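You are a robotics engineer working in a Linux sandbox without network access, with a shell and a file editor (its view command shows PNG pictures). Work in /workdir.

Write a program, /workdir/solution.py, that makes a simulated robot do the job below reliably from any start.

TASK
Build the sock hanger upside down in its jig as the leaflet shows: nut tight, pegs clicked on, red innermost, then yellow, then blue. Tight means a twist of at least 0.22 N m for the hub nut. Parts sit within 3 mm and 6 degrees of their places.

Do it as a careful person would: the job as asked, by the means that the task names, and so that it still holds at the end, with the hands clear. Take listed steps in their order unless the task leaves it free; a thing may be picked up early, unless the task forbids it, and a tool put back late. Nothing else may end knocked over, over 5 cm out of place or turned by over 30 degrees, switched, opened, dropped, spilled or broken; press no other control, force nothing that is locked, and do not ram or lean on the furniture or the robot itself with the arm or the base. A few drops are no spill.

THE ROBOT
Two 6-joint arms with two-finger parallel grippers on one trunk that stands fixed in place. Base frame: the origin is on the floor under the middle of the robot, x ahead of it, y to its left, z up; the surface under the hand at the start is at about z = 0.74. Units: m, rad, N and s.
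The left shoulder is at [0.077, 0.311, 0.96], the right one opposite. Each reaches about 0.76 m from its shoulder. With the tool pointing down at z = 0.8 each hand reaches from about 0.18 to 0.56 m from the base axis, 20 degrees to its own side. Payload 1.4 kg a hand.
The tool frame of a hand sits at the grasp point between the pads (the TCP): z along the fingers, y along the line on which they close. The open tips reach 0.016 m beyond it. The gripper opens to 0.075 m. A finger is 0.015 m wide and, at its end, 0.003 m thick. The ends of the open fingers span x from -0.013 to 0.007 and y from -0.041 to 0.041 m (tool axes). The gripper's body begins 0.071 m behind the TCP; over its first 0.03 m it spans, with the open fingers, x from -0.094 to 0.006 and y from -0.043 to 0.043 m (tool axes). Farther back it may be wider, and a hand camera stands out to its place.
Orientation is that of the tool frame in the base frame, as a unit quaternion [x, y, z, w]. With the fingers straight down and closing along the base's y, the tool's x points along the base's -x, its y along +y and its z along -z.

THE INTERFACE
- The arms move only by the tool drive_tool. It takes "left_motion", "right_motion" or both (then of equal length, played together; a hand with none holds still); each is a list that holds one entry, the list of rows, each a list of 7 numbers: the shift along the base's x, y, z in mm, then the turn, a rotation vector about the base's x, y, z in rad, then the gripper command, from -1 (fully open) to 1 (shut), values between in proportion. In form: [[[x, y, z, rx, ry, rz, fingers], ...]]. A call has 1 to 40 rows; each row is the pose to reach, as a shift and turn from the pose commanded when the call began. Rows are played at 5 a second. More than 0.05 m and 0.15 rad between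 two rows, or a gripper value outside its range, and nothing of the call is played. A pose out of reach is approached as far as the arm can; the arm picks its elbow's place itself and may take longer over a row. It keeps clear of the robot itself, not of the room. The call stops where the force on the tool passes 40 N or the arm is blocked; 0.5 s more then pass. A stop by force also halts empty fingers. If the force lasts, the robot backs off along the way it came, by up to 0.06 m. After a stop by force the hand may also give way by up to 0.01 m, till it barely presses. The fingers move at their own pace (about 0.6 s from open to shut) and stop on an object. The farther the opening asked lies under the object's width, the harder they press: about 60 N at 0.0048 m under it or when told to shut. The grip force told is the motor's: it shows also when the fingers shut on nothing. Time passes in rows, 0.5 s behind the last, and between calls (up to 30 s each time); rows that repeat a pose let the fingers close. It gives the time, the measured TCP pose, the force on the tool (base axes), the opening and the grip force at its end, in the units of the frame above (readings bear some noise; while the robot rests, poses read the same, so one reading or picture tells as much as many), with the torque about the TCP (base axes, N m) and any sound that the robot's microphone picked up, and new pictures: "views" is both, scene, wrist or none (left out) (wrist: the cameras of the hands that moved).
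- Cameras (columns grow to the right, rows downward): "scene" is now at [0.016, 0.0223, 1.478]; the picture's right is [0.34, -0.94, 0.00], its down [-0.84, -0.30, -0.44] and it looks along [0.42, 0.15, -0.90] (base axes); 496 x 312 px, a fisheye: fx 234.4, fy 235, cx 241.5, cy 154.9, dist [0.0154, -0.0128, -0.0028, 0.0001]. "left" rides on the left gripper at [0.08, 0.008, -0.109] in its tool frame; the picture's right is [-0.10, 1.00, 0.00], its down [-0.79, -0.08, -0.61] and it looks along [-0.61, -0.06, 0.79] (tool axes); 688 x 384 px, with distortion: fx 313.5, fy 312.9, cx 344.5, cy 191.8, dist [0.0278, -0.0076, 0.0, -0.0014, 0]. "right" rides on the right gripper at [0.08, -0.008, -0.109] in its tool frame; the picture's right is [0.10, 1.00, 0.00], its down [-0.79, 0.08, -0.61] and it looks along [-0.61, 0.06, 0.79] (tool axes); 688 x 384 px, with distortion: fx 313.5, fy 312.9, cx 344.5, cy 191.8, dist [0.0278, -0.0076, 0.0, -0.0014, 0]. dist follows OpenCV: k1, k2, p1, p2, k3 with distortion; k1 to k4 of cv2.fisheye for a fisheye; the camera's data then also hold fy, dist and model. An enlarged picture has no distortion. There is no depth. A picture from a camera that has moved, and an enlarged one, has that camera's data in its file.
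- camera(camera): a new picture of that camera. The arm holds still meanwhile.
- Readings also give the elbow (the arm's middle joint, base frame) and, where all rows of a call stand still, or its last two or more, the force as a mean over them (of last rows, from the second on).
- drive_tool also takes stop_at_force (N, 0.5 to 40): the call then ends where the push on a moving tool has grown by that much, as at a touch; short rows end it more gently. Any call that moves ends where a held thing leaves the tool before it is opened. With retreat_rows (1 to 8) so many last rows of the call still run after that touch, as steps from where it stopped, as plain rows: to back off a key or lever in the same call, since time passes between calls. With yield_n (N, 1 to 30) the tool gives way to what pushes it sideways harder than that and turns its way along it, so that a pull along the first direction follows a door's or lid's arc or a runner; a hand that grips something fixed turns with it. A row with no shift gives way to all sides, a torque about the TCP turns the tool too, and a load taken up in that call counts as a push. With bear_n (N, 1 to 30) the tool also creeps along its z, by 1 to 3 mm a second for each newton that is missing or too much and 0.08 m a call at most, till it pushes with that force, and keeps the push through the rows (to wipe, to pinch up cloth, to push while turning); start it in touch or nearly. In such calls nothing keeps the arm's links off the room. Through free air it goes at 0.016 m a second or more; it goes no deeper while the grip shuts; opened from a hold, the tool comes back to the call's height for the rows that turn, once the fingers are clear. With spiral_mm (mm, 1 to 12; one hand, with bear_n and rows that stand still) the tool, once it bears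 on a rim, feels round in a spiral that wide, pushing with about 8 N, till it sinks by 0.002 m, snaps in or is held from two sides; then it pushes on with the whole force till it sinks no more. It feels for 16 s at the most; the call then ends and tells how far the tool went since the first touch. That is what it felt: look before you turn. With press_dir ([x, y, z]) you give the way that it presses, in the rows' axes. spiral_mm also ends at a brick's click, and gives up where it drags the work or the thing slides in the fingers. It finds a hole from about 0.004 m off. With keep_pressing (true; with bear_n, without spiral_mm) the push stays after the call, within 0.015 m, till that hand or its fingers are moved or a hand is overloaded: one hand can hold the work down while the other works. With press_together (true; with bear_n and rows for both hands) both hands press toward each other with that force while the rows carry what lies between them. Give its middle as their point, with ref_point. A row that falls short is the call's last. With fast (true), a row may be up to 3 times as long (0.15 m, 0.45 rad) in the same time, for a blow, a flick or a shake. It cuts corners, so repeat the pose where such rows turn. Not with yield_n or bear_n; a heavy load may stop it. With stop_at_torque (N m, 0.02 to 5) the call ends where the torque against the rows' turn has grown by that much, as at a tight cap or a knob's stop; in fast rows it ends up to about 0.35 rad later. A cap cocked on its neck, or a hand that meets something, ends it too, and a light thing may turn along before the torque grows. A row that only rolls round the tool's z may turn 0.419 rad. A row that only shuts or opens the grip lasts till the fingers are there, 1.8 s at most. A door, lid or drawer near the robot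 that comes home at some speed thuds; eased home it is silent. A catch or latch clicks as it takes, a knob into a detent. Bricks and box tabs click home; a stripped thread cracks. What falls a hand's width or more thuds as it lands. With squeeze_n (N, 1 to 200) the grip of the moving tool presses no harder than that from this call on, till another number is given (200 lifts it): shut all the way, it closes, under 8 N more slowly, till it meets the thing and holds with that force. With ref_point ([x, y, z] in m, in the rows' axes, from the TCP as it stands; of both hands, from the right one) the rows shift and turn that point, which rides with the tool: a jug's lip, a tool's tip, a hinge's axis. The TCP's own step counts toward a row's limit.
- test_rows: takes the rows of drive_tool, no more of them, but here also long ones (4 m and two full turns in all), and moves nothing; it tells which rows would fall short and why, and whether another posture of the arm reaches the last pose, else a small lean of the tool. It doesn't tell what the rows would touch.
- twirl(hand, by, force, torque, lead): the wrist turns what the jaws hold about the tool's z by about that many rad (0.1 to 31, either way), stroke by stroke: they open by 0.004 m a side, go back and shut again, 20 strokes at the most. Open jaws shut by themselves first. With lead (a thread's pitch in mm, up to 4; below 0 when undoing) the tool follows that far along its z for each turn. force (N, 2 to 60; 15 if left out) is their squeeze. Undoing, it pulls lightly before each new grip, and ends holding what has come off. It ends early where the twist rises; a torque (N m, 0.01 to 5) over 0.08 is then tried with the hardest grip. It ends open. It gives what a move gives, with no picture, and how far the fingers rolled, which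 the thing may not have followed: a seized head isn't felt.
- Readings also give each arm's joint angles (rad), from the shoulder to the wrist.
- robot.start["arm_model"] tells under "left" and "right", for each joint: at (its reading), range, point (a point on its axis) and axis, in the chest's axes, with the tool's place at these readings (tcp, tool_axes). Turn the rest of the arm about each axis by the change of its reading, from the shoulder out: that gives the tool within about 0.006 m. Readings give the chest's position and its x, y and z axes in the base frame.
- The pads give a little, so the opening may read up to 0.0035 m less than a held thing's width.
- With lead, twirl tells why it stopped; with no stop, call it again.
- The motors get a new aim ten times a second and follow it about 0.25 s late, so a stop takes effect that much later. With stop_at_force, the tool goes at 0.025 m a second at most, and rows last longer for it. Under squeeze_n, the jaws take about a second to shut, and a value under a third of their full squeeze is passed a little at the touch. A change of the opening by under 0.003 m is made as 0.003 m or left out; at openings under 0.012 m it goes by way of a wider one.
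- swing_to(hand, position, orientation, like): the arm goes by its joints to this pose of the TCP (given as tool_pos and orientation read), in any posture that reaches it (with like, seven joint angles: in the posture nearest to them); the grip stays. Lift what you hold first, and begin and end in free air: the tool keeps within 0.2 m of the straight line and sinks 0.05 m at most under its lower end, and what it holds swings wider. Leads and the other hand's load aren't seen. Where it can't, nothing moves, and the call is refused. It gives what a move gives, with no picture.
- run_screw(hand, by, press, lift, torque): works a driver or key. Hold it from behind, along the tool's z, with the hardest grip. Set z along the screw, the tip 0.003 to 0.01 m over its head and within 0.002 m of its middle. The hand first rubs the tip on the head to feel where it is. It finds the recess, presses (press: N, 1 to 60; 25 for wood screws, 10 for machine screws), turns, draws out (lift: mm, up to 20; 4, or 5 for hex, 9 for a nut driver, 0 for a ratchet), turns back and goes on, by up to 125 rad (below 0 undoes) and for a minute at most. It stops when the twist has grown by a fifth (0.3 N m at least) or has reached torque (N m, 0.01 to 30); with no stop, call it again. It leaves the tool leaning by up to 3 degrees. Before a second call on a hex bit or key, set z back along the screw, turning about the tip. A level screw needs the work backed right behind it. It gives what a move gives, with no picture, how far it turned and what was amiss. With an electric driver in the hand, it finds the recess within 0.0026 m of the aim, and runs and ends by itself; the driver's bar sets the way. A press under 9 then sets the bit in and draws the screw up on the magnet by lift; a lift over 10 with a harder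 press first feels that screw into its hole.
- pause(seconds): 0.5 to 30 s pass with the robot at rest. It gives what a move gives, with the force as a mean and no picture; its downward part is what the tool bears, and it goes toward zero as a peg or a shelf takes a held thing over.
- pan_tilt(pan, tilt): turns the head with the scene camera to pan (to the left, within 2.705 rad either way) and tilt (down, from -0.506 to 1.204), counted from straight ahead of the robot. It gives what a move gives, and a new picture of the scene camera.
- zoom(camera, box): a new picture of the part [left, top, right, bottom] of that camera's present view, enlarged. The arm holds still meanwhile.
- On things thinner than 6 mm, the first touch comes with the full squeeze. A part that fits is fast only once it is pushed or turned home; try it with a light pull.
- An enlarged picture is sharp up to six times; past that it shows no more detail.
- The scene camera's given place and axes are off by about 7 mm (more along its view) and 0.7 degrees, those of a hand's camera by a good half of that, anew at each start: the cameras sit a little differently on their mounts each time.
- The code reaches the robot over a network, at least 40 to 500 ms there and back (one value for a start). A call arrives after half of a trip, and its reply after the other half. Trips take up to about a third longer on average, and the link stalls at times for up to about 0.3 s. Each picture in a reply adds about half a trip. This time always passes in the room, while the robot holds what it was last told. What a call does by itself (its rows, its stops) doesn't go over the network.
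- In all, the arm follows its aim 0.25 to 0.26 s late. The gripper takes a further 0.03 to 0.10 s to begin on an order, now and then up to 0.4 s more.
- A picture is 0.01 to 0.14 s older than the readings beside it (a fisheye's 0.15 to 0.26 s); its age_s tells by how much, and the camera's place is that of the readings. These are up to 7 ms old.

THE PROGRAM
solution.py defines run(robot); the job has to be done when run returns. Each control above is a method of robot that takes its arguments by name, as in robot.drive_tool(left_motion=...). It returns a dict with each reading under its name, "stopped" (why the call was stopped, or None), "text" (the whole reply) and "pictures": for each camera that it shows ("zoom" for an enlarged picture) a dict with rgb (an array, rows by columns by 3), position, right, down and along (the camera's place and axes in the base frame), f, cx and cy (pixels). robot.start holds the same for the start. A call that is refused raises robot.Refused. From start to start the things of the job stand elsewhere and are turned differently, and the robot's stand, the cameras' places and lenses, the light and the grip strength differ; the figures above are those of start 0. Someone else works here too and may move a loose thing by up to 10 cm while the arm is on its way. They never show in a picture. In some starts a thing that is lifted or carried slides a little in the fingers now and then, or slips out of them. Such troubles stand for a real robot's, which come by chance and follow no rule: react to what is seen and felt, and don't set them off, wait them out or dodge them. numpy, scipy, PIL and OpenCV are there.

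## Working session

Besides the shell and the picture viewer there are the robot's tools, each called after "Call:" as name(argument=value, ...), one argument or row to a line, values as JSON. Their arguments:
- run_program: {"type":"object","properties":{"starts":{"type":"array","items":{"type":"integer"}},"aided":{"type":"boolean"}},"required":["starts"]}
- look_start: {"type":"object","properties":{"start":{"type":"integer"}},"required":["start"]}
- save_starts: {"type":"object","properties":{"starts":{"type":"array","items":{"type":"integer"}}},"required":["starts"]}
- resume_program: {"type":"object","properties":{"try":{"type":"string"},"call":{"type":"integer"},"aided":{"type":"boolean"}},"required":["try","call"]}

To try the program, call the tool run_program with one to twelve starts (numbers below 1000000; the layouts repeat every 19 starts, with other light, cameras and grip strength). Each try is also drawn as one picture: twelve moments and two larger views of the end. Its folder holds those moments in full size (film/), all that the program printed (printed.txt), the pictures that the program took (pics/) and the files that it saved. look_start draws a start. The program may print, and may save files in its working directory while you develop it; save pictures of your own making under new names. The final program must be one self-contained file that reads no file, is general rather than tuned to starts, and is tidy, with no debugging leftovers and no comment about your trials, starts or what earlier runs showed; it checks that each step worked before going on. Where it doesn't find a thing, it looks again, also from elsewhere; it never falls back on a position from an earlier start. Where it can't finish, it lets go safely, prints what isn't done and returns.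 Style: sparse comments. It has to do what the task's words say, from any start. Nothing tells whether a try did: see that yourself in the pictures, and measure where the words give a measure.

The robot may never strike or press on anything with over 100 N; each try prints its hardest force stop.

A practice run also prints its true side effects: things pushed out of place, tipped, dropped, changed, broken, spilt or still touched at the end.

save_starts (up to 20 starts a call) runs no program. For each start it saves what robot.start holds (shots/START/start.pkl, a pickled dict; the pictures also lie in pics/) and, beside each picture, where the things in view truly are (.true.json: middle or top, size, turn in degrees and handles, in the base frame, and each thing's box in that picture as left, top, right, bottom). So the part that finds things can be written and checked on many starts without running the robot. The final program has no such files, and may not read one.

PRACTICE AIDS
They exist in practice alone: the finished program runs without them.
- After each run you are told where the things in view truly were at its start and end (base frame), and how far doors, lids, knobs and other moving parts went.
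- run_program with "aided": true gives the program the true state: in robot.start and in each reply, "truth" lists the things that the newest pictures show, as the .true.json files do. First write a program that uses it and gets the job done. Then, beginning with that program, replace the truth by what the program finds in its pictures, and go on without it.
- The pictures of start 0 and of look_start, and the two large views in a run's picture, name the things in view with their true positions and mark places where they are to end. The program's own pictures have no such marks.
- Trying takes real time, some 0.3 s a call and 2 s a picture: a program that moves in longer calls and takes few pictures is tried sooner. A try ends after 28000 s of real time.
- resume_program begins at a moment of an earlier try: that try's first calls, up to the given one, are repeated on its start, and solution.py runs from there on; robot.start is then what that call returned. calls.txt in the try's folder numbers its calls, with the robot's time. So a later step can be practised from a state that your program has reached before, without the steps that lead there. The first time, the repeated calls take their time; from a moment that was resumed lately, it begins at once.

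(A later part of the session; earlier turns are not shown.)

```bash
cd /workdir && cat src/c_fit.py src/d_hand.py
```

```text
# ---------------------------------------------------------------- fitting models to pictures

def spread(*sd):
    """A covariance from standard deviations in mm (x, y, z) and degrees (about x, y, z)."""
    return np.diag((np.array(sd, float) * np.repeat([MM, DEG], 3)) ** 2)


def adjoint(T):
    R, (x, y, z) = T[:3, :3], T[:3, 3]
    return np.block([[R, np.array([[0, -z, y], [z, 0, -x], [-y, x, 0]]) @ R], [np.zeros((3, 3)), R]])


def moved_spread(cov, T):
    """The covariance of a pose error, restated from the frame T into its parent frame."""
    A = adjoint(T)
    return A @ cov @ A.T


class Body:
    """Models that move as one. Without cov it is fixed; a riding body is placed in the camera's frame."""

    def __init__(self, parts, T, cov=None, rides=False, weight=1.0):
        self.parts = parts if isinstance(parts, list) else [(parts, np.eye(4))]
        self.T, self.prior, self.cov, self.rides, self.weight = T, T, cov, rides, weight
        self.match = self.seen = 0.0

    def in_camera(self, camera):
        return self.T if self.rides else inv(camera) @ self.T


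def unhidden(X, placed):
    """Which points (camera frame) no model hides."""
    free = np.ones(len(X), bool)
    ray, far = unit(X), np.linalg.norm(X, axis=1)
    for model, T in placed:
        c = apply(T, model.centre)
        near = free & (np.linalg.norm(np.cross(ray, c), axis=1) < model.radius) & (far > ray @ c - model.radius)
        if near.any():
            back = inv(T)
            free[near] = ~model.hides(back[:3, 3], apply(back, X[near]))
    return free


def edge_points(picture, camera, bodies):
    """For each body the edge points in view: place and tangent in its own frame, and length."""
    placed = [(m, b.in_camera(camera) @ T) for b in bodies for m, T in b.parts]
    found = []
    for b in bodies:
        rows = [np.zeros((0, 7))]
        for m, T in b.parts if b.weight else ():
            M = b.in_camera(camera) @ T
            i = m.outline(inv(M)[:3, 3])
            X = apply(M, m.X[i])
            i = i[(X[:, 2] > 0.03) & picture.holds(picture.project(X), 3)]
            i = i[unhidden(apply(M, m.X[i]), placed)]
            rows.append(np.c_[apply(T, m.X[i]), m.tangent[i] @ T[:3, :3].T, m.length[i]])
        found.append(np.vstack(rows))
    return found


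def project_edges(picture, M, rows):
    X = apply(M, rows[:, :3])
    uv = picture.project(X)
    along = (picture.project(X + 1e-4 * rows[:, 3:6] @ M[:3, :3].T) - uv) / 1e-4
    weight = np.minimum(1.5, np.linalg.norm(along, axis=1) * rows[:, 6] / 6)
    return X, uv, unit(along)[:, ::-1] * [-1, 1], weight


def fit(pictures, camera, camera_cov, bodies, reaches=(10, 7, 5, 4, 3, 3), expected=None):
    """Moves the camera and the free bodies so that their edges meet those in the pictures."""
    free = [b for b in bodies if b.cov is not None]
    start = [camera if expected is None else expected] + [b.prior for b in free]
    prior = block_diag(*[np.linalg.inv(c) for c in [camera_cov] + [b.cov for b in free]])
    n = len(prior)
    for k, reach in enumerate(reaches):
        if k % 3 == 0:
            points = [edge_points(p, camera, bodies) for p in pictures]
        rows = [np.zeros((0, n + 4))]
        for picture, per_body in zip(pictures, points):
            px = max(3, int(reach * min(1, picture.f[0] / 600) ** 0.7))
            for j, (b, edges) in enumerate(zip(bodies, per_body)):
                if not len(edges):
                    continue
                M = b.in_camera(camera)
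                X, uv, normal, length = project_edges(picture, M, edges)
                offset, sure = picture.nearest_edges(uv, normal, px)
                G = np.stack([((picture.project(X + 1e-5 * e) - uv) * normal).sum(1) for e in np.eye(3)], 1) / 1e-5
                J = np.zeros((len(X), n))
                if not b.rides:
                    J[:, :6] = -np.c_[G, np.cross(X, G)]
                if b.cov is not None:
                    at, G = 6 + 6 * free.index(b), G @ M[:3, :3]
                    J[:, at:at + 6] = np.c_[G, np.cross(edges[:, :3], G)]
                rows.append(np.c_[J, offset, sure, length * picture.holds(uv, 2), np.full(len(X), j)])
        rows = np.vstack(rows)
        J, (offset, sure, length, owner) = rows[:, :n], rows[:, n:].T
        weight = sure * length * np.array([b.weight for b in bodies])[owner.astype(int)] / 2.5
        back = np.concatenate([untwist(inv(T) @ T0) for T, T0 in zip([camera] + [b.T for b in free], start)])
        x = np.zeros(n)
        for scale in reach * np.array([0.5, 0.35, 0.25, 0.2, 0.2]):
            w = weight / (1 + ((offset - J @ x) / scale) ** 2) ** 1.5
            info = (J.T * w) @ J + prior
            x = np.linalg.solve(info, (J.T * w) @ offset + prior @ back)
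        camera = camera @ twist(x[:6])
        for i, b in enumerate(free):
            b.T = b.T @ twist(x[6 + 6 * i:12 + 6 * i])
    cov = np.linalg.inv(info)
    good = sure * length * np.exp(-((offset - J @ x) / 1.3) ** 2)
    for j, b in enumerate(bodies):
        b.seen = length[owner == j].sum()
        b.match = good[owner == j].sum() / max(b.seen, 1)
    for i, b in enumerate(free):
        b.post = cov[6 + 6 * i:12 + 6 * i, 6 + 6 * i:12 + 6 * i]
    return camera, cov[:6, :6]


def slide(picture, camera, bodies, targets, span):
    """The turn of the camera that best lays the targets' edges on the picture's, within span pixels."""
    found = [project_edges(picture, b.in_camera(camera), e)
             for b, e in zip(bodies, edge_points(picture, camera, bodies)) if b in targets and len(e)]
    if not found:
        return np.eye(4)
    _, uv, normal, weight = (np.concatenate(c) for c in zip(*found))
    maps = np.pad(picture.oriented(), ((0, 0), (span + 2, span + 2), (span + 2, span + 2)), constant_values=0.15)
    way = np.round(np.arctan2(normal[:, 1], normal[:, 0]) / np.pi * 8).astype(int) % 8
    score = np.zeros((2 * span + 1,) * 2, np.float32)
    for (u, v), k, w in zip(np.round(uv).astype(int) + 2, way, weight):
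        score += w * maps[k, v:v + 2 * span + 1, u:u + 2 * span + 1]
    grid = np.arange(-span, span + 1) / span
    score = cv2.GaussianBlur(score, (0, 0), 1.5) * (1 - 0.1 * (grid[:, None] ** 2 + grid ** 2))
    step = np.array(cv2.minMaxLoc(score)[3]) - span
    a, b = unit(picture.rays([uv.mean(0), uv.mean(0) + step]))
    return turn(*np.cross(b, a))


# ---------------------------------------------------------------- an arm with its hand and camera

JOINTS = [0, 1, 3, 4, 5, 6]
STIFFNESS = np.array([80., 80., 80., 10., 10., 10.])
SUBSETS = [np.array([k >> j & 1 for j in range(6)], bool) for k in range(64)]
FULL_OPEN = 0.075


class Trouble(Exception):
    pass


class Chain:
    """The arm's geometry as its motors read it."""

    def __init__(self, start, side):
        m = start['arm_model'][side]
        chest = pose(start['chest position'], Rotation.from_matrix(np.array(start['chest axes']).T).as_matrix())
        self.at = np.array(m['at'])[JOINTS]
        self.low, self.high = np.array(m['range'])[JOINTS].T
        self.points = apply(chest, np.array(m['point'])[JOINTS])
        self.axes = unit(np.array(m['axis'])[JOINTS] @ chest[:3, :3].T)
        self.tool = chest @ pose(m['tcp'], Rotation.from_matrix(np.array(m['tool_axes']).T).as_matrix())

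    def forward(self, q):
        """The tool's pose, and each joint's point and axis."""
        R, t = np.eye(3), np.zeros(3)
        points, axes = np.empty((6, 3)), np.empty((6, 3))
        for k, (p, a) in enumerate(zip(self.points, self.axes)):
            points[k], axes[k] = R @ p + t, R @ a
            R = R @ cv2.Rodrigues(a * (q[k] - self.at[k]))[0]
            t = points[k] - R @ p
        return pose(t, R) @ self.tool, points, axes

    def jacobian(self, q, point=None):
        T, points, axes = self.forward(q)
        return T, np.vstack([np.cross(axes, (T[:3, 3] if point is None else point) - points).T, axes.T])

    def inverse(self, goal, seed=None):
        if seed is None:
            away, now = goal[:3, 3] - 0.17 * goal[:3, 2] - self.points[0], np.cross(self.axes[1], UP)
            swing = wrap(np.arctan2(away[1], away[0]) - np.arctan2(now[1], now[0]))
            seed = np.array([self.at[0] + swing * self.axes[0, 2], 0.6, 1.2, 0.9, np.pi / 2, 0])
            T, _, axes = self.forward(seed)
            seed[5] = np.arctan2(np.cross(T[:3, 1], goal[:3, 1]) @ axes[5], T[:3, 1] @ goal[:3, 1])
        q, scale = np.array(seed, float), np.repeat([1, 0.2], 3)
        for _ in range(25):
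            T, J = self.jacobian(q)
            miss = scale * np.r_[goal[:3, 3] - T[:3, 3], cv2.Rodrigues(goal[:3, :3] @ T[:3, :3].T)[0][:, 0]]
            if np.abs(miss).max() < 2e-5:
                q[5] = wrap(q[5])
                return q
            J = J * scale[:, None]
            step = np.linalg.solve(J.T @ J + 1e-6 * np.eye(6), J.T @ miss)
            q += step * min(1, 0.5 / np.abs(step).max())
        return None

    def slack(self, q):
        """How far the joints are from their ends, and the arm from full stretch."""
        return min((q - self.low).min(), (self.high - q).min(), q[2] - 0.33)


class Hand:
    # The calibration: joint offsets, their local changes, play, sag, the camera's mount and the base.
    OFFSET, LOCAL, PLAY, SAG, MOUNT, BASE = (slice(k, k + 6) for k in range(0, 36, 6))
    LOCAL_SD = 0.002

    def __init__(self, robot, side):
        self.robot, self.side = robot, side
        self.chain = Chain(robot.start, side)
        self.q = self.chain.at.copy()
        self.read(robot.start)
        self.aim = self.q.copy()
        self.grip, self.held = -1.0, None
        first = Picture(robot.start['pictures'][side])
        self.optics = np.array([first.w, first.h]), first.f, first.c
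        self.told_lens = inv(self.reading) @ first.told
        self.lens = self.told_lens
        self.x = np.zeros(36)
        self.x[self.PLAY] = 0.002
        self.P = np.diag(np.r_[0.012, 0.015, 0.015, 0.045, 0.04, 0.04, [self.LOCAL_SD] * 6, [0.002] * 6, [0.04] * 6,
                               [0.001] * 3, [0.008] * 3, 0.01, 0.01, 0.004, 0.004, 0.004, 0.012] ** 2)
        self.side_of_play = np.zeros(6)
        self.lead = np.array([[7, 24, 14, 16, 14, 13], [-7, -23, -21, -15, -14, -14]]) * 1e-3

    def read(self, reply):
        side = self.side
        self.reply = reply
        self.reading = pose(reply[side + '_tool_pos'], Rotation.from_quat(reply[side + '_orientation']).as_matrix())
        self.opening = reply[side + '_opening']
        self.force = np.array(reply[side + '_force'])
        q = np.array(reply[side + '_joint angles'])[JOINTS]
        T, J = self.chain.jacobian(q)
        miss = np.r_[self.reading[:3, 3] - T[:3, 3], rotvec(self.reading @ inv(T))]
        weight = np.repeat([30., 0.7], 3)
        self.before, self.q = self.q, q + np.linalg.solve((J.T * weight) @ J + np.eye(6), (J.T * weight) @ miss)

    def take(self, reply):
        self.read(reply)
        moved = self.q - self.before
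        self.side_of_play = np.clip(self.side_of_play - moved / 0.003, -1, 1)
        keep = np.ones(36)
        keep[self.LOCAL] = np.exp(-np.abs(moved) / 0.1 - np.abs(moved).max() / 0.5 - 0.02)
        self.x *= keep
        self.P = self.P * np.outer(keep, keep) + np.diag((1 - keep ** 2) * self.LOCAL_SD ** 2)

    def moments(self, q):
        T, points, axes = self.chain.forward(q)
        return (np.cross(apply(T, [-0.04, 0, -0.09]) - points, -UP) * axes).sum(1)

    def bent(self, q):
        x = self.x
        return x[self.OFFSET] + x[self.LOCAL] + x[self.PLAY] * self.side_of_play + x[self.SAG] * self.moments(q)

    def flange(self):
        return self.lens @ twist(self.x[self.MOUNT]) @ inv(self.lens)

    def tool(self, q=None):
        """Where the fingers truly are."""
        q = self.q if q is None else q
        return twist(self.x[self.BASE]) @ self.chain.forward(q + self.bent(q))[0] @ self.flange()

    def solve(self, goal, seed=None, slack=0.04):
        q = self.chain.inverse(inv(twist(self.x[self.BASE])) @ goal @ inv(self.flange()), seed)
        if q is None:
            return None
        q = q - self.bent(q - self.bent(q))
        return q if self.chain.slack(q) >= slack else None

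    def camera(self):
        """The camera's pose, and its derivatives by the calibration."""
        T = self.tool() @ self.lens
        _, points, axes = self.chain.forward(self.q + self.bent(self.q))
        into = adjoint(inv(T))
        J = into @ np.vstack([np.cross(points, axes).T, axes.T])
        return T, np.hstack([J, J, J * self.side_of_play, J * self.moments(self.q), np.eye(6), into])

    def camera_spread(self):
        H = self.camera()[1]
        return H @ self.P @ H.T + spread(0.1, 0.1, 0.1, 0.02, 0.02, 0.02)

    def learn(self, seen, cov):
        """Takes over a camera pose that was fitted with camera_spread() as its prior."""
        prior = self.camera_spread()
        gain = self.P @ self.camera()[1].T @ np.linalg.inv(prior)
        for _ in range(3):
            self.x += gain @ untwist(inv(self.camera()[0]) @ seen)
        self.P -= gain @ (prior - cov) @ gain.T
        self.P = (self.P + self.P.T) / 2

    def parts(self, opening=None):
        half = (self.opening if opening is None else opening) / 2
        return [(FINGERS[s], shift(y=s * half)) for s in (1, -1)] + [(PALM, np.eye(4))]

    def picture(self, around=None, zoom=1.0):
        """The whole view, or an enlargement around a point of the camera's frame."""
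        if around is None:
            return Picture(self.robot.camera(camera=self.side)['pictures'][self.side])
        size, f, c = self.optics
        half = size / 2 / zoom
        centre = np.clip(around[:2] / around[2] * f + c, half, size - half)
        corners = [int(v) for v in (*np.ceil(centre - half), *(centre + half))]
        return Picture(self.robot.zoom(camera=self.side, box=corners)['pictures']['zoom'])

    # ------------------------------------------------------------ moving

    def play(self, aims, **options):
        """Plays joint aims as rows; returns why the robot stopped, or None."""
        steps, last, T0 = [], self.aim, self.chain.forward(self.aim)[0]
        for q in aims:
            q = np.clip(q, self.chain.low + 0.004, self.chain.high - 0.004)
            T = self.chain.forward(q)[0]
            n = 1 + int(max(np.linalg.norm(T[:3, 3] - T0[:3, 3]) / 0.044, np.linalg.norm(rotvec(T @ inv(T0))) / 0.135))
            steps += [last + (q - last) * (k + 1) / n for k in range(n)]
            last, T0 = q, T
        for k in range(0, len(steps), 40):
            T0 = self.chain.forward(self.aim)[0]
            poses = [self.chain.forward(q)[0] for q in steps[k:k + 40]]
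            rows = [[*((T[:3, 3] - T0[:3, 3]) / MM).tolist(), *rotvec(T @ inv(T0)).tolist(), self.grip] for T in poses]
            reply = self.robot.drive_tool(**{self.side + '_motion': [rows]}, views='none', **options)
            self.take(reply)
            self.aim = steps[k:k + 40][-1]
            if reply['stopped'] or 'out of reach' in reply['text']:
                log('STOP', reply['stopped'], [l for l in reply['text'].split('\n') if 'reach' in l])  # DEBUG
                self.aim = self.q.copy()
                return reply['stopped'] or 'out of reach'
        return None

    def leading(self, way):
        """What to add to an aim so that friction lets the joints arrive: they go the way given, or stay."""
        return np.where(way > 0, self.lead[0], np.where(way < 0, self.lead[1], self.lead.mean(0)))

    def follow(self, path, pace=0.035, **options):
        """Goes along joint way points, pace metres to a row, slower at both ends."""
        path = np.array([self.q] + list(path))
        length = np.r_[0, np.cumsum(np.linalg.norm(np.diff(path, axis=0) * [.45, .45, .35, .28, .25, .22], axis=1) + 1e-9)]
        n = max(2, int(np.ceil(length[-1] / pace)) + 2)
        speed = np.minimum(np.minimum(np.arange(n) + 1.5, np.arange(n)[::-1] + 1.0), 3)
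        at = np.cumsum(speed) / speed.sum() * length[-1]
        qs = np.array([np.interp(at, length, column) for column in path.T]).T
        aims, way, anchor = [], np.zeros(6), self.q.copy()
        for q in qs:
            going = np.abs(q - anchor) > 0.003
            way[going], anchor[going] = np.sign(q - anchor)[going], q[going]
            aims.append(q + self.leading(way))
        stopped = self.play(aims + [aims[-1], qs[-1] + self.leading(0 * way)], **options)
        if not stopped and length[-1] > 0.06:
            sure = np.abs(qs[-1] - qs[-3]) > 0.01
            for j in np.flatnonzero(sure):
                self.lead[int(way[j] < 0), j] += 0.25 * np.clip(qs[-1, j] - self.q[j], -0.008, 0.008)
        return stopped

    def line(self, goal, step=0.01):
        """Joint way points of a straight move of the tool, or None."""
        start, q, path = self.tool(), self.q, []
        change = untwist(inv(start) @ goal)
        n = 1 + int(max(np.linalg.norm(change[:3]) / step, np.linalg.norm(change[3:]) / 0.1))
        for k in range(n):
            q = self.solve(start @ twist(change * (k + 1) / n), q, slack=-0.01)
            if q is None:
                return None
            path.append(q)
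        return path

    def align(self, point, goal, tolerance, tries=14):
        """Brings a frame that rides on the tool to the goal, moving the fewest joints that will do.

        The tolerances are mm along, and degrees about, the goal's axes."""
        scale = 1 / (np.array(tolerance) * np.repeat([MM, DEG], 3))
        scatter = np.array([1.2, 4, 4, 2, 1.5, 1.5]) * 1e-3
        extra = np.zeros((2, 6))
        for attempt in range(tries + 1):
            T = self.tool() @ point
            miss = -untwist(inv(goal) @ T) * scale
            if np.abs(miss).max() < 1 or attempt == tries:
                break
            J = self.chain.jacobian(self.q + self.bent(self.q), apply(inv(twist(self.x[self.BASE])), T[:3, 3]))[1]
            J = np.vstack([goal[:3, :3].T @ J[:3], goal[:3, :3].T @ J[3:]]) * scale[:, None]
            best = None
            for subset in SUBSETS[1:]:
                A = J[:, subset]
                change = np.linalg.solve(A.T @ A + 100 * np.eye(subset.sum()), A.T @ miss)
                cost = ((miss - A @ change) ** 2).sum() + ((A * scatter[subset]) ** 2).sum() * 0.35
                if best is None or cost < best[0]:
                    best = cost, subset, change
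            change = np.zeros(6)
            change[best[1]] = best[2]
            way, down = np.sign(change), (change < 0) * 1
            slack = np.abs(self.x[self.PLAY] * (self.side_of_play + way))
            aim = self.q + change + way * slack
            push = self.leading(way) + way * extra[down, range(6)]
            rest = self.leading(0 * way)
            if self.play([aim + rest + 0.8 * (push - rest), aim + push, aim + push, aim + rest]):
                return False
            short = np.clip((aim - self.q) * way, -0.004, 0.004)
            stuck = best[1] & (np.abs(self.q - self.before) < 0.0006)
            extra[down, range(6)] += np.where(stuck, 0.12 * np.abs(push - rest), 0.5 * short)
            self.trace = getattr(self, 'trace', []) + [(change, self.q - self.before, miss)]  # DEBUG
        self.nudges = attempt  # DEBUG
        return np.abs(miss).max() < 1.5

    def sinking(self, point):
        """The way that a point goes, for each metre that it sinks, when only the shoulder moves; and the shoulder's turn."""
        way = self.chain.jacobian(self.q + self.bent(self.q), apply(inv(twist(self.x[self.BASE])), point))[1][:3, 1]
        return way / -way[2], 1 / -way[2]

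    def pressing(self, q, point, force):
        """What to add to an aim so that the arm pushes with a force at a point."""
        J = self.chain.jacobian(q + self.bent(q), apply(inv(twist(self.x[self.BASE])), point))[1]
        return J[:3].T @ force / STIFFNESS

    def set_grip(self, opening, **options):
        self.grip = float(np.clip(1 - 2 * opening / FULL_OPEN, -1, 1))
        return self.play([self.aim] * 2, **options)

    def parked(self):
        return np.array([-1.3, 0.09, 1.6, 1.42, np.pi / 2, 0])
```

```bash
cd /workdir && cat src/e_find.py src/f_plan.py
```

```text
# ---------------------------------------------------------------- finding things on the table

TABLE = 0.74
REGION = 0.10, 0.90, -0.85, 0.85
PAINTS = {'table': (0, 0), 'wood': (0.28, 0.42), 'yellow': (0.2, 1.15), 'red': (1.25, 0.15), 'blue': (-0.35, -0.45),
          'teal': (-0.45, 0.04)}
PEG_COLOURS = ['red', 'yellow', 'blue']
ON_TABLE = spread(15, 15, 0.3, 0.2, 0.2, 10)
ALONE = np.eye(4)


def resting(model, x=0., y=0.):
    """The part, tipped so many degrees, with its middle over the origin and its lowest point at z = 0."""
    R = turn(x=x * DEG) @ turn(y=y * DEG)
    corners = apply(R, model.corners)
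    return pose(-np.r_[(corners.min(0) + corners.max(0))[:2] / 2, corners[:, 2].min()]) @ R


class Kind:
    """A sort of thing: its shape and paints, and the ways it can lie, each with the yaw after which it repeats."""

    def __init__(self, name, model, paints, rests, extras=()):
        self.name, self.model, self.paints = name, model, paints
        self.rests = [(resting(model, x, y), period * DEG) for x, y, period in rests]
        self.parts = [(model, ALONE)] + list(extras)


KINDS = {k.name: k for k in [
    Kind('jig', JIG, ['wood'], [(0, 0, 180)]),
    Kind('rack', RACK, ['wood'] + PEG_COLOURS, [(0, 0, 180)], [(PEG, T) for T in RACK_PLACES]),
    Kind('hook', HOOK, ['teal'], [(-80, 0, 360), (80, 0, 360)]),
    Kind('hub', HUB, ['teal'], [(0, 0, 90), (180, 0, 90)]),
    Kind('nut', NUT, ['teal'], [(0, 0, 1), (180, 0, 1)]),
    Kind('arm', ARM, ['white'], [(0, 0, 360), (90, 0, 360), (-90, 0, 360)]),
    *[Kind(c + ' peg', PEG, [c], [(0, 0, 180), (90, 0, 360)]) for c in PEG_COLOURS]]}


def from_above(pictures, camera, size=1.25 * MM):
    """One picture, as if looking straight down, out of several that were taken from one spot."""
    x0, x1, y0, y1 = REGION
    rows, columns = np.mgrid[:int((x1 - x0) / size), :int((y1 - y0) / size)]
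    ground = np.c_[x1 - rows.ravel() * size, y1 - columns.ravel() * size, np.full(rows.size, TABLE)]
    X = apply(inv(camera), ground)
    rgb, depth = np.zeros((*rows.shape, 3), np.uint8), np.zeros(rows.shape)
    for p in pictures:
        uv = p.project(X).reshape(*rows.shape, 2)
        inside = np.minimum(uv, [p.w - 1, p.h - 1] - uv).min(2) * (X[:, 2] > 0.6 * np.linalg.norm(X, axis=1) - 0.2).reshape(rows.shape)
        better = inside > depth
        rgb[better], depth[better] = p.sample(p.rgb, uv)[better], inside[better]
    x, y, z = camera[:3, 3]
    view = Picture(dict(rgb=rgb, position=(x, y, z), right=(0, -1, 0), down=(-1, 0, 0), along=(0, 0, -1),
                        f=(z - TABLE) / size, cx=(y1 - y) / size, cy=(x1 - x) / size))
    view.covered = depth > 0
    view.middle = (np.abs(ground[:, :2] - [0.42, 0]) < [0.2, 0.62]).all(1).reshape(rows.shape)
    return view


def paint_map(picture, middle):
    """The paint of each pixel, as masks by name, judged against the colour of the table's middle."""
    tone = np.log(picture.soft + 8)
    tone = tone - np.median(tone[middle & (picture.rgb.max(2) > 50)], axis=0)
    hue = tone[..., :2] - tone[..., 1:]
    nearest = np.argmin([((hue - p) ** 2).sum(2) for p in PAINTS.values()], axis=0)
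    masks = {name: nearest == k for k, name in enumerate(PAINTS)}
    grey, neutral = tone.mean(2), np.abs(hue - 0.06).max(2) < 0.15
    behind = cv2.medianBlur(np.clip(160 + 80 * grey, 0, 255).astype(np.uint8), 61) / 80 - 2
    masks['pale'] = neutral & (grey > 0.35)
    masks['white'] = neutral & (grey > np.minimum(behind, 0.25) + 0.27)
    masks['table'] &= ~masks['pale'] & (np.abs(hue).max(2) < 0.1) & (grey > -0.55)
    return masks


def shadow(picture, camera, parts, T, corner=(0, 0), shape=None, scale=1.0):
    """The pixels that the parts cover, in the picture or in a window of it."""
    mask = np.zeros(shape or (picture.h, picture.w), np.uint8)
    for model, offset in parts:
        X = apply(inv(camera) @ T @ offset, model.corners)
        uv, k = np.clip((picture.project(X) - corner) * 8 * scale, -1e5, 1e5).astype(np.int32), 0
        for solid in model.solids:
            if X[k:k + len(solid), 2].min() > 0.01:
                cv2.fillConvexPoly(mask, cv2.convexHull(uv[k:k + len(solid)]), 1, shift=3)
            k += len(solid)
    return mask


def grown(mask, pixels):
    return cv2.dilate(mask.astype(np.uint8), cv2.getStructuringElement(cv2.MORPH_ELLIPSE, (2 * pixels + 1,) * 2))


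def square(side):
    return np.ones((side, side), np.uint8)


def largest(mask):
    count, labels = cv2.connectedComponents(mask)
    return (labels == 1 + np.bincount(labels.ravel(), minlength=count + 1)[1:].argmax()).astype(np.uint8)


def filled(mask):
    return cv2.fillConvexPoly(np.zeros_like(mask), cv2.convexHull(cv2.findNonZero(mask)), 1) if mask.any() else mask


def hole_darkness(picture, camera, T):
    """How much darker an arm is at its hole than at the same spot near its other end."""
    grey = picture.tone.mean(2)
    at = [picture.project(apply(inv(camera) @ T, circle(1.5, 12, x, 0, 6) * MM)) for x in (ARM_HOLE, -ARM_HOLE - 4)]
    hole, plain = (picture.sample(grey, uv[None]).mean() for uv in at)
    return plain - hole


class Survey:
    """A view from above, and what has been made out in it."""

    def __init__(self, pictures, camera, known=()):
        self.view = view = from_above(pictures, camera)
        self.camera = view.told
        self.masks = paint_map(view, view.middle)
        self.bare = largest(cv2.morphologyEx(self.masks['table'].astype(np.uint8), cv2.MORPH_OPEN, square(5)))
        self.top = filled(self.bare | self.masks['table'] & view.middle)
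        self.taken = ~view.covered
        self.bodies = []
        for parts, T in known:
            self.explain(parts, T)

    def register(self, jig):
        """Corrects the camera by the jig, a body; returns the correction."""
        before = self.camera
        self.camera = fit([self.view], before, spread(7, 7, 9, 0.7, 0.7, 0.7), [jig] + self.bodies)[0]
        return self.camera @ inv(before)

    def explain(self, parts, T):
        self.taken |= grown(shadow(self.view, self.camera, parts, T), 2) > 0
        self.bodies.append(Body(parts, T, weight=0))

    def ground(self, uv, height=0.0):
        rays = self.view.rays(uv) @ self.camera[:3, :3].T
        return self.camera[:3, 3] + rays * (TABLE + height - self.camera[2, 3]) / rays[:, 2:]

    def board(self):
        """The two ends of the leaflet's foot, or None."""
        sheet = largest(cv2.morphologyEx(self.masks['pale'].astype(np.uint8), cv2.MORPH_CLOSE, square(7)) & self.top)
        if sheet.sum() < 4000:
            return None
        sheet = largest(cv2.morphologyEx(filled(sheet) & ~self.bare, cv2.MORPH_OPEN, square(29)))
        if sheet.sum() < 4000:
            return None
        self.taken |= (grown(filled(sheet), 3) > 0) & ~self.paint(KINDS['rack'])
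        corners = self.ground(np.argwhere(sheet)[:, ::-1])
        return np.array([corners[np.argmin(corners[:, 0] - side * 0.5 * corners[:, 1])] for side in (1, -1)])

    def paint(self, kind):
        return np.any([self.masks[p] for p in kind.paints], axis=0)

    def seeds(self, kind, radius):
        """Pixels around which enough of the kind's paint is left unexplained."""
        free = (self.paint(kind) & ~self.taken & (grown(self.top, 25) > 0)).astype(np.uint8)
        area = self.outline(kind, flat(0.45, 0, TABLE, 0) @ kind.rests[0][0])[1].sum()
        count, labels, stats, centres = cv2.connectedComponentsWithStats(cv2.morphologyEx(free, cv2.MORPH_CLOSE, square(5)))
        found = []
        for k in 1 + np.argsort(-stats[1:, cv2.CC_STAT_AREA])[:8]:
            if stats[k, cv2.CC_STAT_AREA] > 0.25 * area:
                found.append(centres[k])
                pixels = np.argwhere(labels == k)[:, ::-1].astype(np.float32)
                if np.linalg.norm(pixels - centres[k], axis=1).max() > 1.35 * radius + 5 and len(pixels) > 1.2 * area:
                    parts = min(6, 2 + int(len(pixels) / area))
                    found += list(cv2.kmeans(pixels, parts, None, (cv2.TERM_CRITERIA_MAX_ITER, 10, 0), 1, cv2.KMEANS_PP_CENTERS)[2])
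        return [tuple(int(v) for v in seed) for seed in found]

    def outline(self, kind, T, *window):
        """Masks of what the thing covers and of where its paint must show: of an arm, only the top is bright."""
        whole = shadow(self.view, self.camera, kind.parts, T, *window)
        if kind.model is not ARM:
            return whole, whole
        return whole, whole & shadow(self.view, self.camera, kind.parts, shift(z=0.012) @ T, *window)

    def guesses(self, kind, seed, radius, rest, period):
        """Poses near the seed whose outline is filled with the kind's paint, best first."""
        value = np.where(self.paint(kind), 1, -1).astype(np.float32)
        value[self.taken] = 0
        k = 2 if radius > 55 else 1
        half, span = (int(1.25 * radius) + 35) // k, (radius // 2 + 10) // k
        value = cv2.getRectSubPix(cv2.blur(value, (2 * k - 1,) * 2), (2 * k * (half + span) + 1,) * 2, seed)[::k, ::k]
        spot, found = self.ground([seed], 0.015)[0], []
        for yaw in np.arange(0, period - 1e-6, min(6 * DEG, 0.006 / kind.model.radius)):
            T = flat(spot[0], spot[1], TABLE, yaw) @ rest
            whole, inside = self.outline(kind, T, np.array(seed) - k * half, (2 * half + 1,) * 2, 1 / k)
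            around = grown(whole, 1 + 4 // k) - grown(whole, 1)
            template = (inside / inside.sum() - around / around.sum()).astype(np.float32) / 2
            _, score, _, at = cv2.minMaxLoc(cv2.matchTemplate(value, template, cv2.TM_CCORR))
            step = np.diff(self.ground([seed, seed + k * (np.array(at) - span)], 0.015), axis=0)[0]
            found.append((score, pose(step) @ T))
        return sorted(found, key=lambda g: -g[0])

    def rate(self, kind, T):
        """Fits the kind near T; returns how well paint and edges agree, and the pose."""
        rest = inv(flat(*T[:2, 3], TABLE, 0)) @ T
        body = Body([(m, rest @ offset) for m, offset in kind.parts], T @ inv(rest), ON_TABLE)
        near = [b for b in self.bodies if np.linalg.norm(b.T[:2, 3] - T[:2, 3]) < 0.35]
        reaches = (12, 9, 6, 4, 3, 3) if kind.model is JIG else (7, 5, 4, 3, 3)
        fit([self.view], self.camera, spread(*[0.01] * 6), [body] + near, reaches)
        T = body.T @ rest
        whole, inside = self.outline(kind, T)
        around, paint = (grown(whole, 5) - grown(whole, 2) > 0) & ~self.taken, self.paint(kind)
        core = cv2.erode(inside, square(3)) > 0
        shown = core & ~self.taken
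        if shown.sum() <= 0.35 * core.sum():
            return 0, T
        rim = (grown(whole, 1) - whole).sum() / 6
        edges = 0.65 + 0.5 * np.tanh((body.match - 0.35) * body.seen / rim)
        score = (paint[shown].mean() - paint[around].sum() / max(1, around.sum())) * edges
        if kind.model is ARM and lean_of(T) < 0.3:
            score += 0.3 * np.clip(hole_darkness(self.view, self.camera, T), -0.5, 0.5)
        return score, T

    def edge_score(self, kind, T):
        body = Body(kind.parts, T)
        edges = edge_points(self.view, self.camera, [body])[0]
        if not len(edges):
            return 0
        _, uv, normal, weight = project_edges(self.view, body.in_camera(self.camera), edges)
        way = np.round(np.arctan2(normal[:, 1], normal[:, 0]) / np.pi * 8).astype(int) % 8
        u, v = np.round(uv).astype(int).T
        maps = self.view.oriented()
        return max(maps[way, v + j, u + i] @ weight for i in (-2, 0, 2) for j in (-2, 0, 2)) / weight.sum()

    def find(self, wanted):
        """Looks for so many things of each kind; returns (kind, pose) pairs."""
        wanted, options, found = dict(wanted), [], []
        for name in wanted:
            kind = KINDS[name]
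            radius = int(kind.model.radius * self.view.f[0] / (self.camera[2, 3] - TABLE))
            for seed in self.seeds(kind, radius):
                for k, (rest, period) in enumerate(kind.rests):
                    guesses = self.guesses(kind, seed, radius, rest, period)[:12]
                    guesses = [(s + self.edge_score(kind, T), T) for s, T in guesses if s > max(0.4, guesses[0][0] - 0.15)]
                    tried = []
                    for _, T in sorted(guesses, key=lambda g: -g[0]):
                        if len(tried) < 2 and all(np.linalg.norm(rotvec(inv(T) @ U)) > 15 * DEG for U in tried):
                            tried.append(T)
                    if tried and name == 'arm':
                        tried[1:] = [tried[0] @ inv(rest) @ turn(z=np.pi) @ rest]
                    for T in tried:
                        score, T = self.rate(kind, T)
                        options.append((score - 0.04 * (k > 0), T, name))
        self.options = options  # DEBUG
        for score, T, name in sorted(options, key=lambda o: -o[0]):
            kind = KINDS[name]
            inside = shadow(self.view, self.camera, kind.parts, T) > 0
            if wanted[name] and score > 0.5 and self.taken[inside].mean() < 0.6:
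                wanted[name] -= 1
                found.append((kind, T))
                log(f'  found {name} {T[:2, 3] / MM} yaw {yaw_of(T) / DEG:.0f} lean {lean_of(T) / DEG:.0f} score {score:.2f}')  # DEBUG
                self.explain(kind.parts, T)
        return found

    def peg_colour(self, T):
        """The paint of the peg that stands at T, or None."""
        top = apply(inv(self.camera) @ T, box(-3, 3, -3, 3, 55, 68) * MM)
        u, v = np.round(self.view.project(top)).astype(int).T
        votes = [self.masks[c][v, u].mean() for c in PEG_COLOURS]
        return PEG_COLOURS[np.argmax(votes)] if max(votes) > 0.5 else None


# ---------------------------------------------------------------- keeping clear

CELL = 2 * MM
MAP_CORNER, MAP_SHAPE = np.array([-0.1, -0.9]), (550, 900)
SNUG, CLOSE, WIDE = 2.5 * MM, 8 * MM, 17 * MM
TRUNK = [s * MM for s in (box(-90, 155, -420, 420, 700, 872), box(-90, 95, -80, 80, 700, 1600),
                          box(-90, 115, 245, 355, 700, 1010), box(-90, 115, -355, -245, 700, 1010))]
JOINT_LEVERS = np.array([.45, .45, .35, .28, .25, .22])


def skin(solids, spacing):
    """Points spread over the surfaces of convex solids."""
    points = []
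    for solid in solids:
        for a, b, c in solid[ConvexHull(solid).simplices]:
            n = 1 + int(2 * max(np.linalg.norm(b - a), np.linalg.norm(c - a), np.linalg.norm(c - b)) / spacing)
            u, v = np.array([(i, j) for i in range(n + 1) for j in range(n + 1 - i)]).T / n
            points.append(a + np.outer(u, b - a) + np.outer(v, c - a))
    points = np.vstack([np.vstack(solids)] + points)
    return points[np.unique(np.round(points / spacing), axis=0, return_index=True)[1]]


FINGER_SKIN = {s: skin(m.solids, 5 * MM) for s, m in FINGERS.items()}
PALM_SKIN = skin(PALM.solids + [s * MM for s in (box(66, 96, -22, 22, -126, -94), box(0, 80, -14, 14, -140, -112),
                                                 lathe([(42, -140), (42, -215)], -44, 0, 12))], 14 * MM)


def hand_skin(opening):
    return np.vstack([FINGER_SKIN[s] + [0, s * opening / 2, 0] for s in (1, -1)] + [PALM_SKIN])


def raise_heights(heights, solid):
    planes = ConvexHull(solid).equations
    low = np.clip(((solid.min(0)[:2] - MAP_CORNER) / CELL).astype(int), 0, MAP_SHAPE)
    high = np.clip(((solid.max(0)[:2] - MAP_CORNER) / CELL).astype(int) + 2, 0, MAP_SHAPE)
    window = heights[low[0]:high[0], low[1]:high[1]]
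    cells = (np.moveaxis(np.indices(window.shape), 0, 2) + low) * CELL + MAP_CORNER
    nz = np.where(np.abs(planes[:, 2]) < 1e-4, 1e-4, planes[:, 2])
    z = -(cells @ planes[:, :2].T + planes[:, 3] - 0.5 * CELL * np.hypot(planes[:, 0], planes[:, 1])) / nz
    top, bottom = z[..., nz > 0].min(2), z[..., nz < 0].max(2)
    np.maximum(window, np.where(top > bottom, np.minimum(top, solid[:, 2].max()), 0), out=window)


class Room:
    """The height of whatever stands at each spot of the table."""

    def __init__(self, solids):
        heights = np.full(MAP_SHAPE, TABLE)
        for solid in solids:
            raise_heights(heights, solid)
        self.maps = {}
        for margin, over in ((SNUG, 0.8 * MM), (CLOSE, CLOSE), (WIDE, 1.3 * WIDE)):
            disc = cv2.getStructuringElement(cv2.MORPH_ELLIPSE, (2 * int(round(margin / CELL)) + 1,) * 2)
            self.maps[margin] = cv2.dilate(heights.astype(np.float32), disc) + over

    def depth(self, points, margin):
        """How far the points would have to rise to keep the margin."""
        i, j = np.clip(((points[:, :2] - MAP_CORNER) / CELL + 0.5).astype(int), 0, np.array(MAP_SHAPE) - 1).T
        return (self.maps[margin][i, j] - points[:, 2]).max()

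    def route(self, hand, goal, points):
        """Joint way points to the goal on which the points, riding on the tool, stay clear; or None."""
        start = hand.q
        fixed = inv(hand.chain.forward(goal + hand.bent(goal))[0]) @ inv(twist(hand.x[hand.BASE])) @ hand.tool(goal)
        base, bend = twist(hand.x[hand.BASE]), hand.bent(goal)

        def clear(q, margin):
            T = base @ hand.chain.forward(q + bend)[0] @ fixed
            return self.depth(apply(T, points), margin) < 0

        def passable(path):
            for a, b in zip(path, path[1:]):
                n = 2 + int(np.linalg.norm((b - a) * JOINT_LEVERS) / 0.008)
                for q in a + np.outer(np.random.default_rng(0).permutation(n) + 0.5, b - a) / n:
                    ends = min(np.linalg.norm((q - e) * JOINT_LEVERS) for e in (start, goal))
                    if not clear(q, WIDE if ends > 0.05 else CLOSE if ends > 0.015 else SNUG):
                        return False
            return True

        def raised(q, by):
            T, J = hand.chain.jacobian(q)
            change = np.linalg.solve(J.T @ (J * np.repeat([1, 0.02], 3)[:, None]) + 0.003 * np.eye(6), J[2] * by)
            return np.clip(q + change, hand.chain.low + 0.05, hand.chain.high - 0.05)

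        lifts = (0, 0.03, 0.06, 0.1, 0.15, 0.22)
        paths = [[start, raised(start, a), raised(goal, b), goal] for a in lifts for b in lifts]
        rng = np.random.default_rng(1)
        for _ in range(300):
            via = raised(start + (goal - start) * rng.uniform(0.2, 0.8) + rng.normal(0, 0.2, 6), rng.uniform(0, 0.2))
            if hand.chain.slack(via) > 0.04:
                paths.append([start, raised(start, rng.uniform(0, 0.1)), via, raised(goal, rng.uniform(0, 0.1)), goal])
        paths.sort(key=lambda p: np.linalg.norm(np.diff(p, axis=0) * JOINT_LEVERS, axis=1).sum() + 0.1 * len(p))
        return next((p[1:] for p in paths if passable(p)), None)


# ---------------------------------------------------------------- ways to hold the parts

class Grasp:
    """The tool's pose in a part's frame. The pads close along `across`, centred on `at` (mm), `depth` mm from the tips."""

    def __init__(self, at, across, way, width, depth, spare=14, cost=0.0):
        y, z = unit(across), unit(way)
        self.T = pose(np.array(at) * MM + z * (depth - 16) * MM, np.c_[np.cross(y, z), y, z])
        self.width, self.cost = width * MM, cost
        self.opening = min(FULL_OPEN, (width + spare) * MM)

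    def fits(self, model):
        return all(model.distance(apply(self.T, hand_skin(w))).min() > 0.7 * MM for w in (self.width + 3 * MM, self.opening))


def fan(at, across, width, depth, tilts, spare=14, cost=0.0, middle=(0, 0, -1)):
    """Grasps that lean about the closing line, with the hand either way round."""
    return [Grasp(at, side * np.array(across, float), apply(turn(*unit(across) * tilt * DEG), middle), width, depth, spare,
                  cost + (tilt / 50) ** 2) for tilt in tilts for side in (1, -1)]


def ring(count, start=0.):
    return [(np.cos(a), np.sin(a), 0) for a in start + np.arange(count) * np.pi / count]


TILTS = np.arange(-60, 61, 7.5)
GRASPS = {
    HOOK: [g for a in np.arange(-60, 61, 15) * DEG
           for g in fan((0, 0, 21), (np.cos(a), np.sin(a), 0), 8, 6, np.arange(-90, 91, 7.5), spare=16, cost=a * a)],
    HUB: [g for d in ring(2, np.pi / 4) for g in fan((0, 0, 10), d, 62, 4.5, TILTS)],
    NUT: [g for d in ring(8) for g in fan((0, 0, 14), d, 31, 5.5, TILTS, spare=18)],
    ARM: [g for x, cost in ((5, 0), (-38, 0.6), (51, 0.8)) for g in fan((x, 0, 8), (0, 1, 0), 14, 3, TILTS, cost=cost)],
    PEG: fan((0, 0, 55), (1, 0, 0), 14, 8, TILTS) + fan((0, 0, 56), (0, 1, 0), 12, 8, TILTS, cost=0.3)}
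GRASPS = {model: [g for g in grasps if g.fits(model)] for model, grasps in GRASPS.items()}
SKINS = {model: skin(model.solids, 4 * MM) for model in GRASPS}


def station(hand, room, T, grasp, model, rise):
    """Whether the hand can work with the part at T: returns a cost and the height of a clear approach, or None."""
    tool = T @ grasp.T
    empty = hand_skin(grasp.opening)
    if tool[2, 2] > -0.3 or room.depth(apply(tool, empty), SNUG) > 0:
        return None
    q = hand.solve(tool, slack=0.06)
    if q is None:
        return None
    loaded = np.vstack([apply(tool, empty), apply(T, SKINS[model])])
    height = max(rise, room.depth(loaded, CLOSE) + 0.012)
    above = hand.solve(shift(z=height) @ tool, q, slack=0.03) if height < 0.14 else None
    if above is None:
        return None
    slack = min(hand.chain.slack(q), hand.chain.slack(above) + 0.03)
    upper = apply(tool, empty[empty[:, 2] < -0.02])
    tight = room.depth(upper, CLOSE) > 0, room.depth(upper, WIDE) > 0
    return 0.12 / (slack + 0.05) + 0.8 * tight[0] + 0.2 * tight[1], height
```

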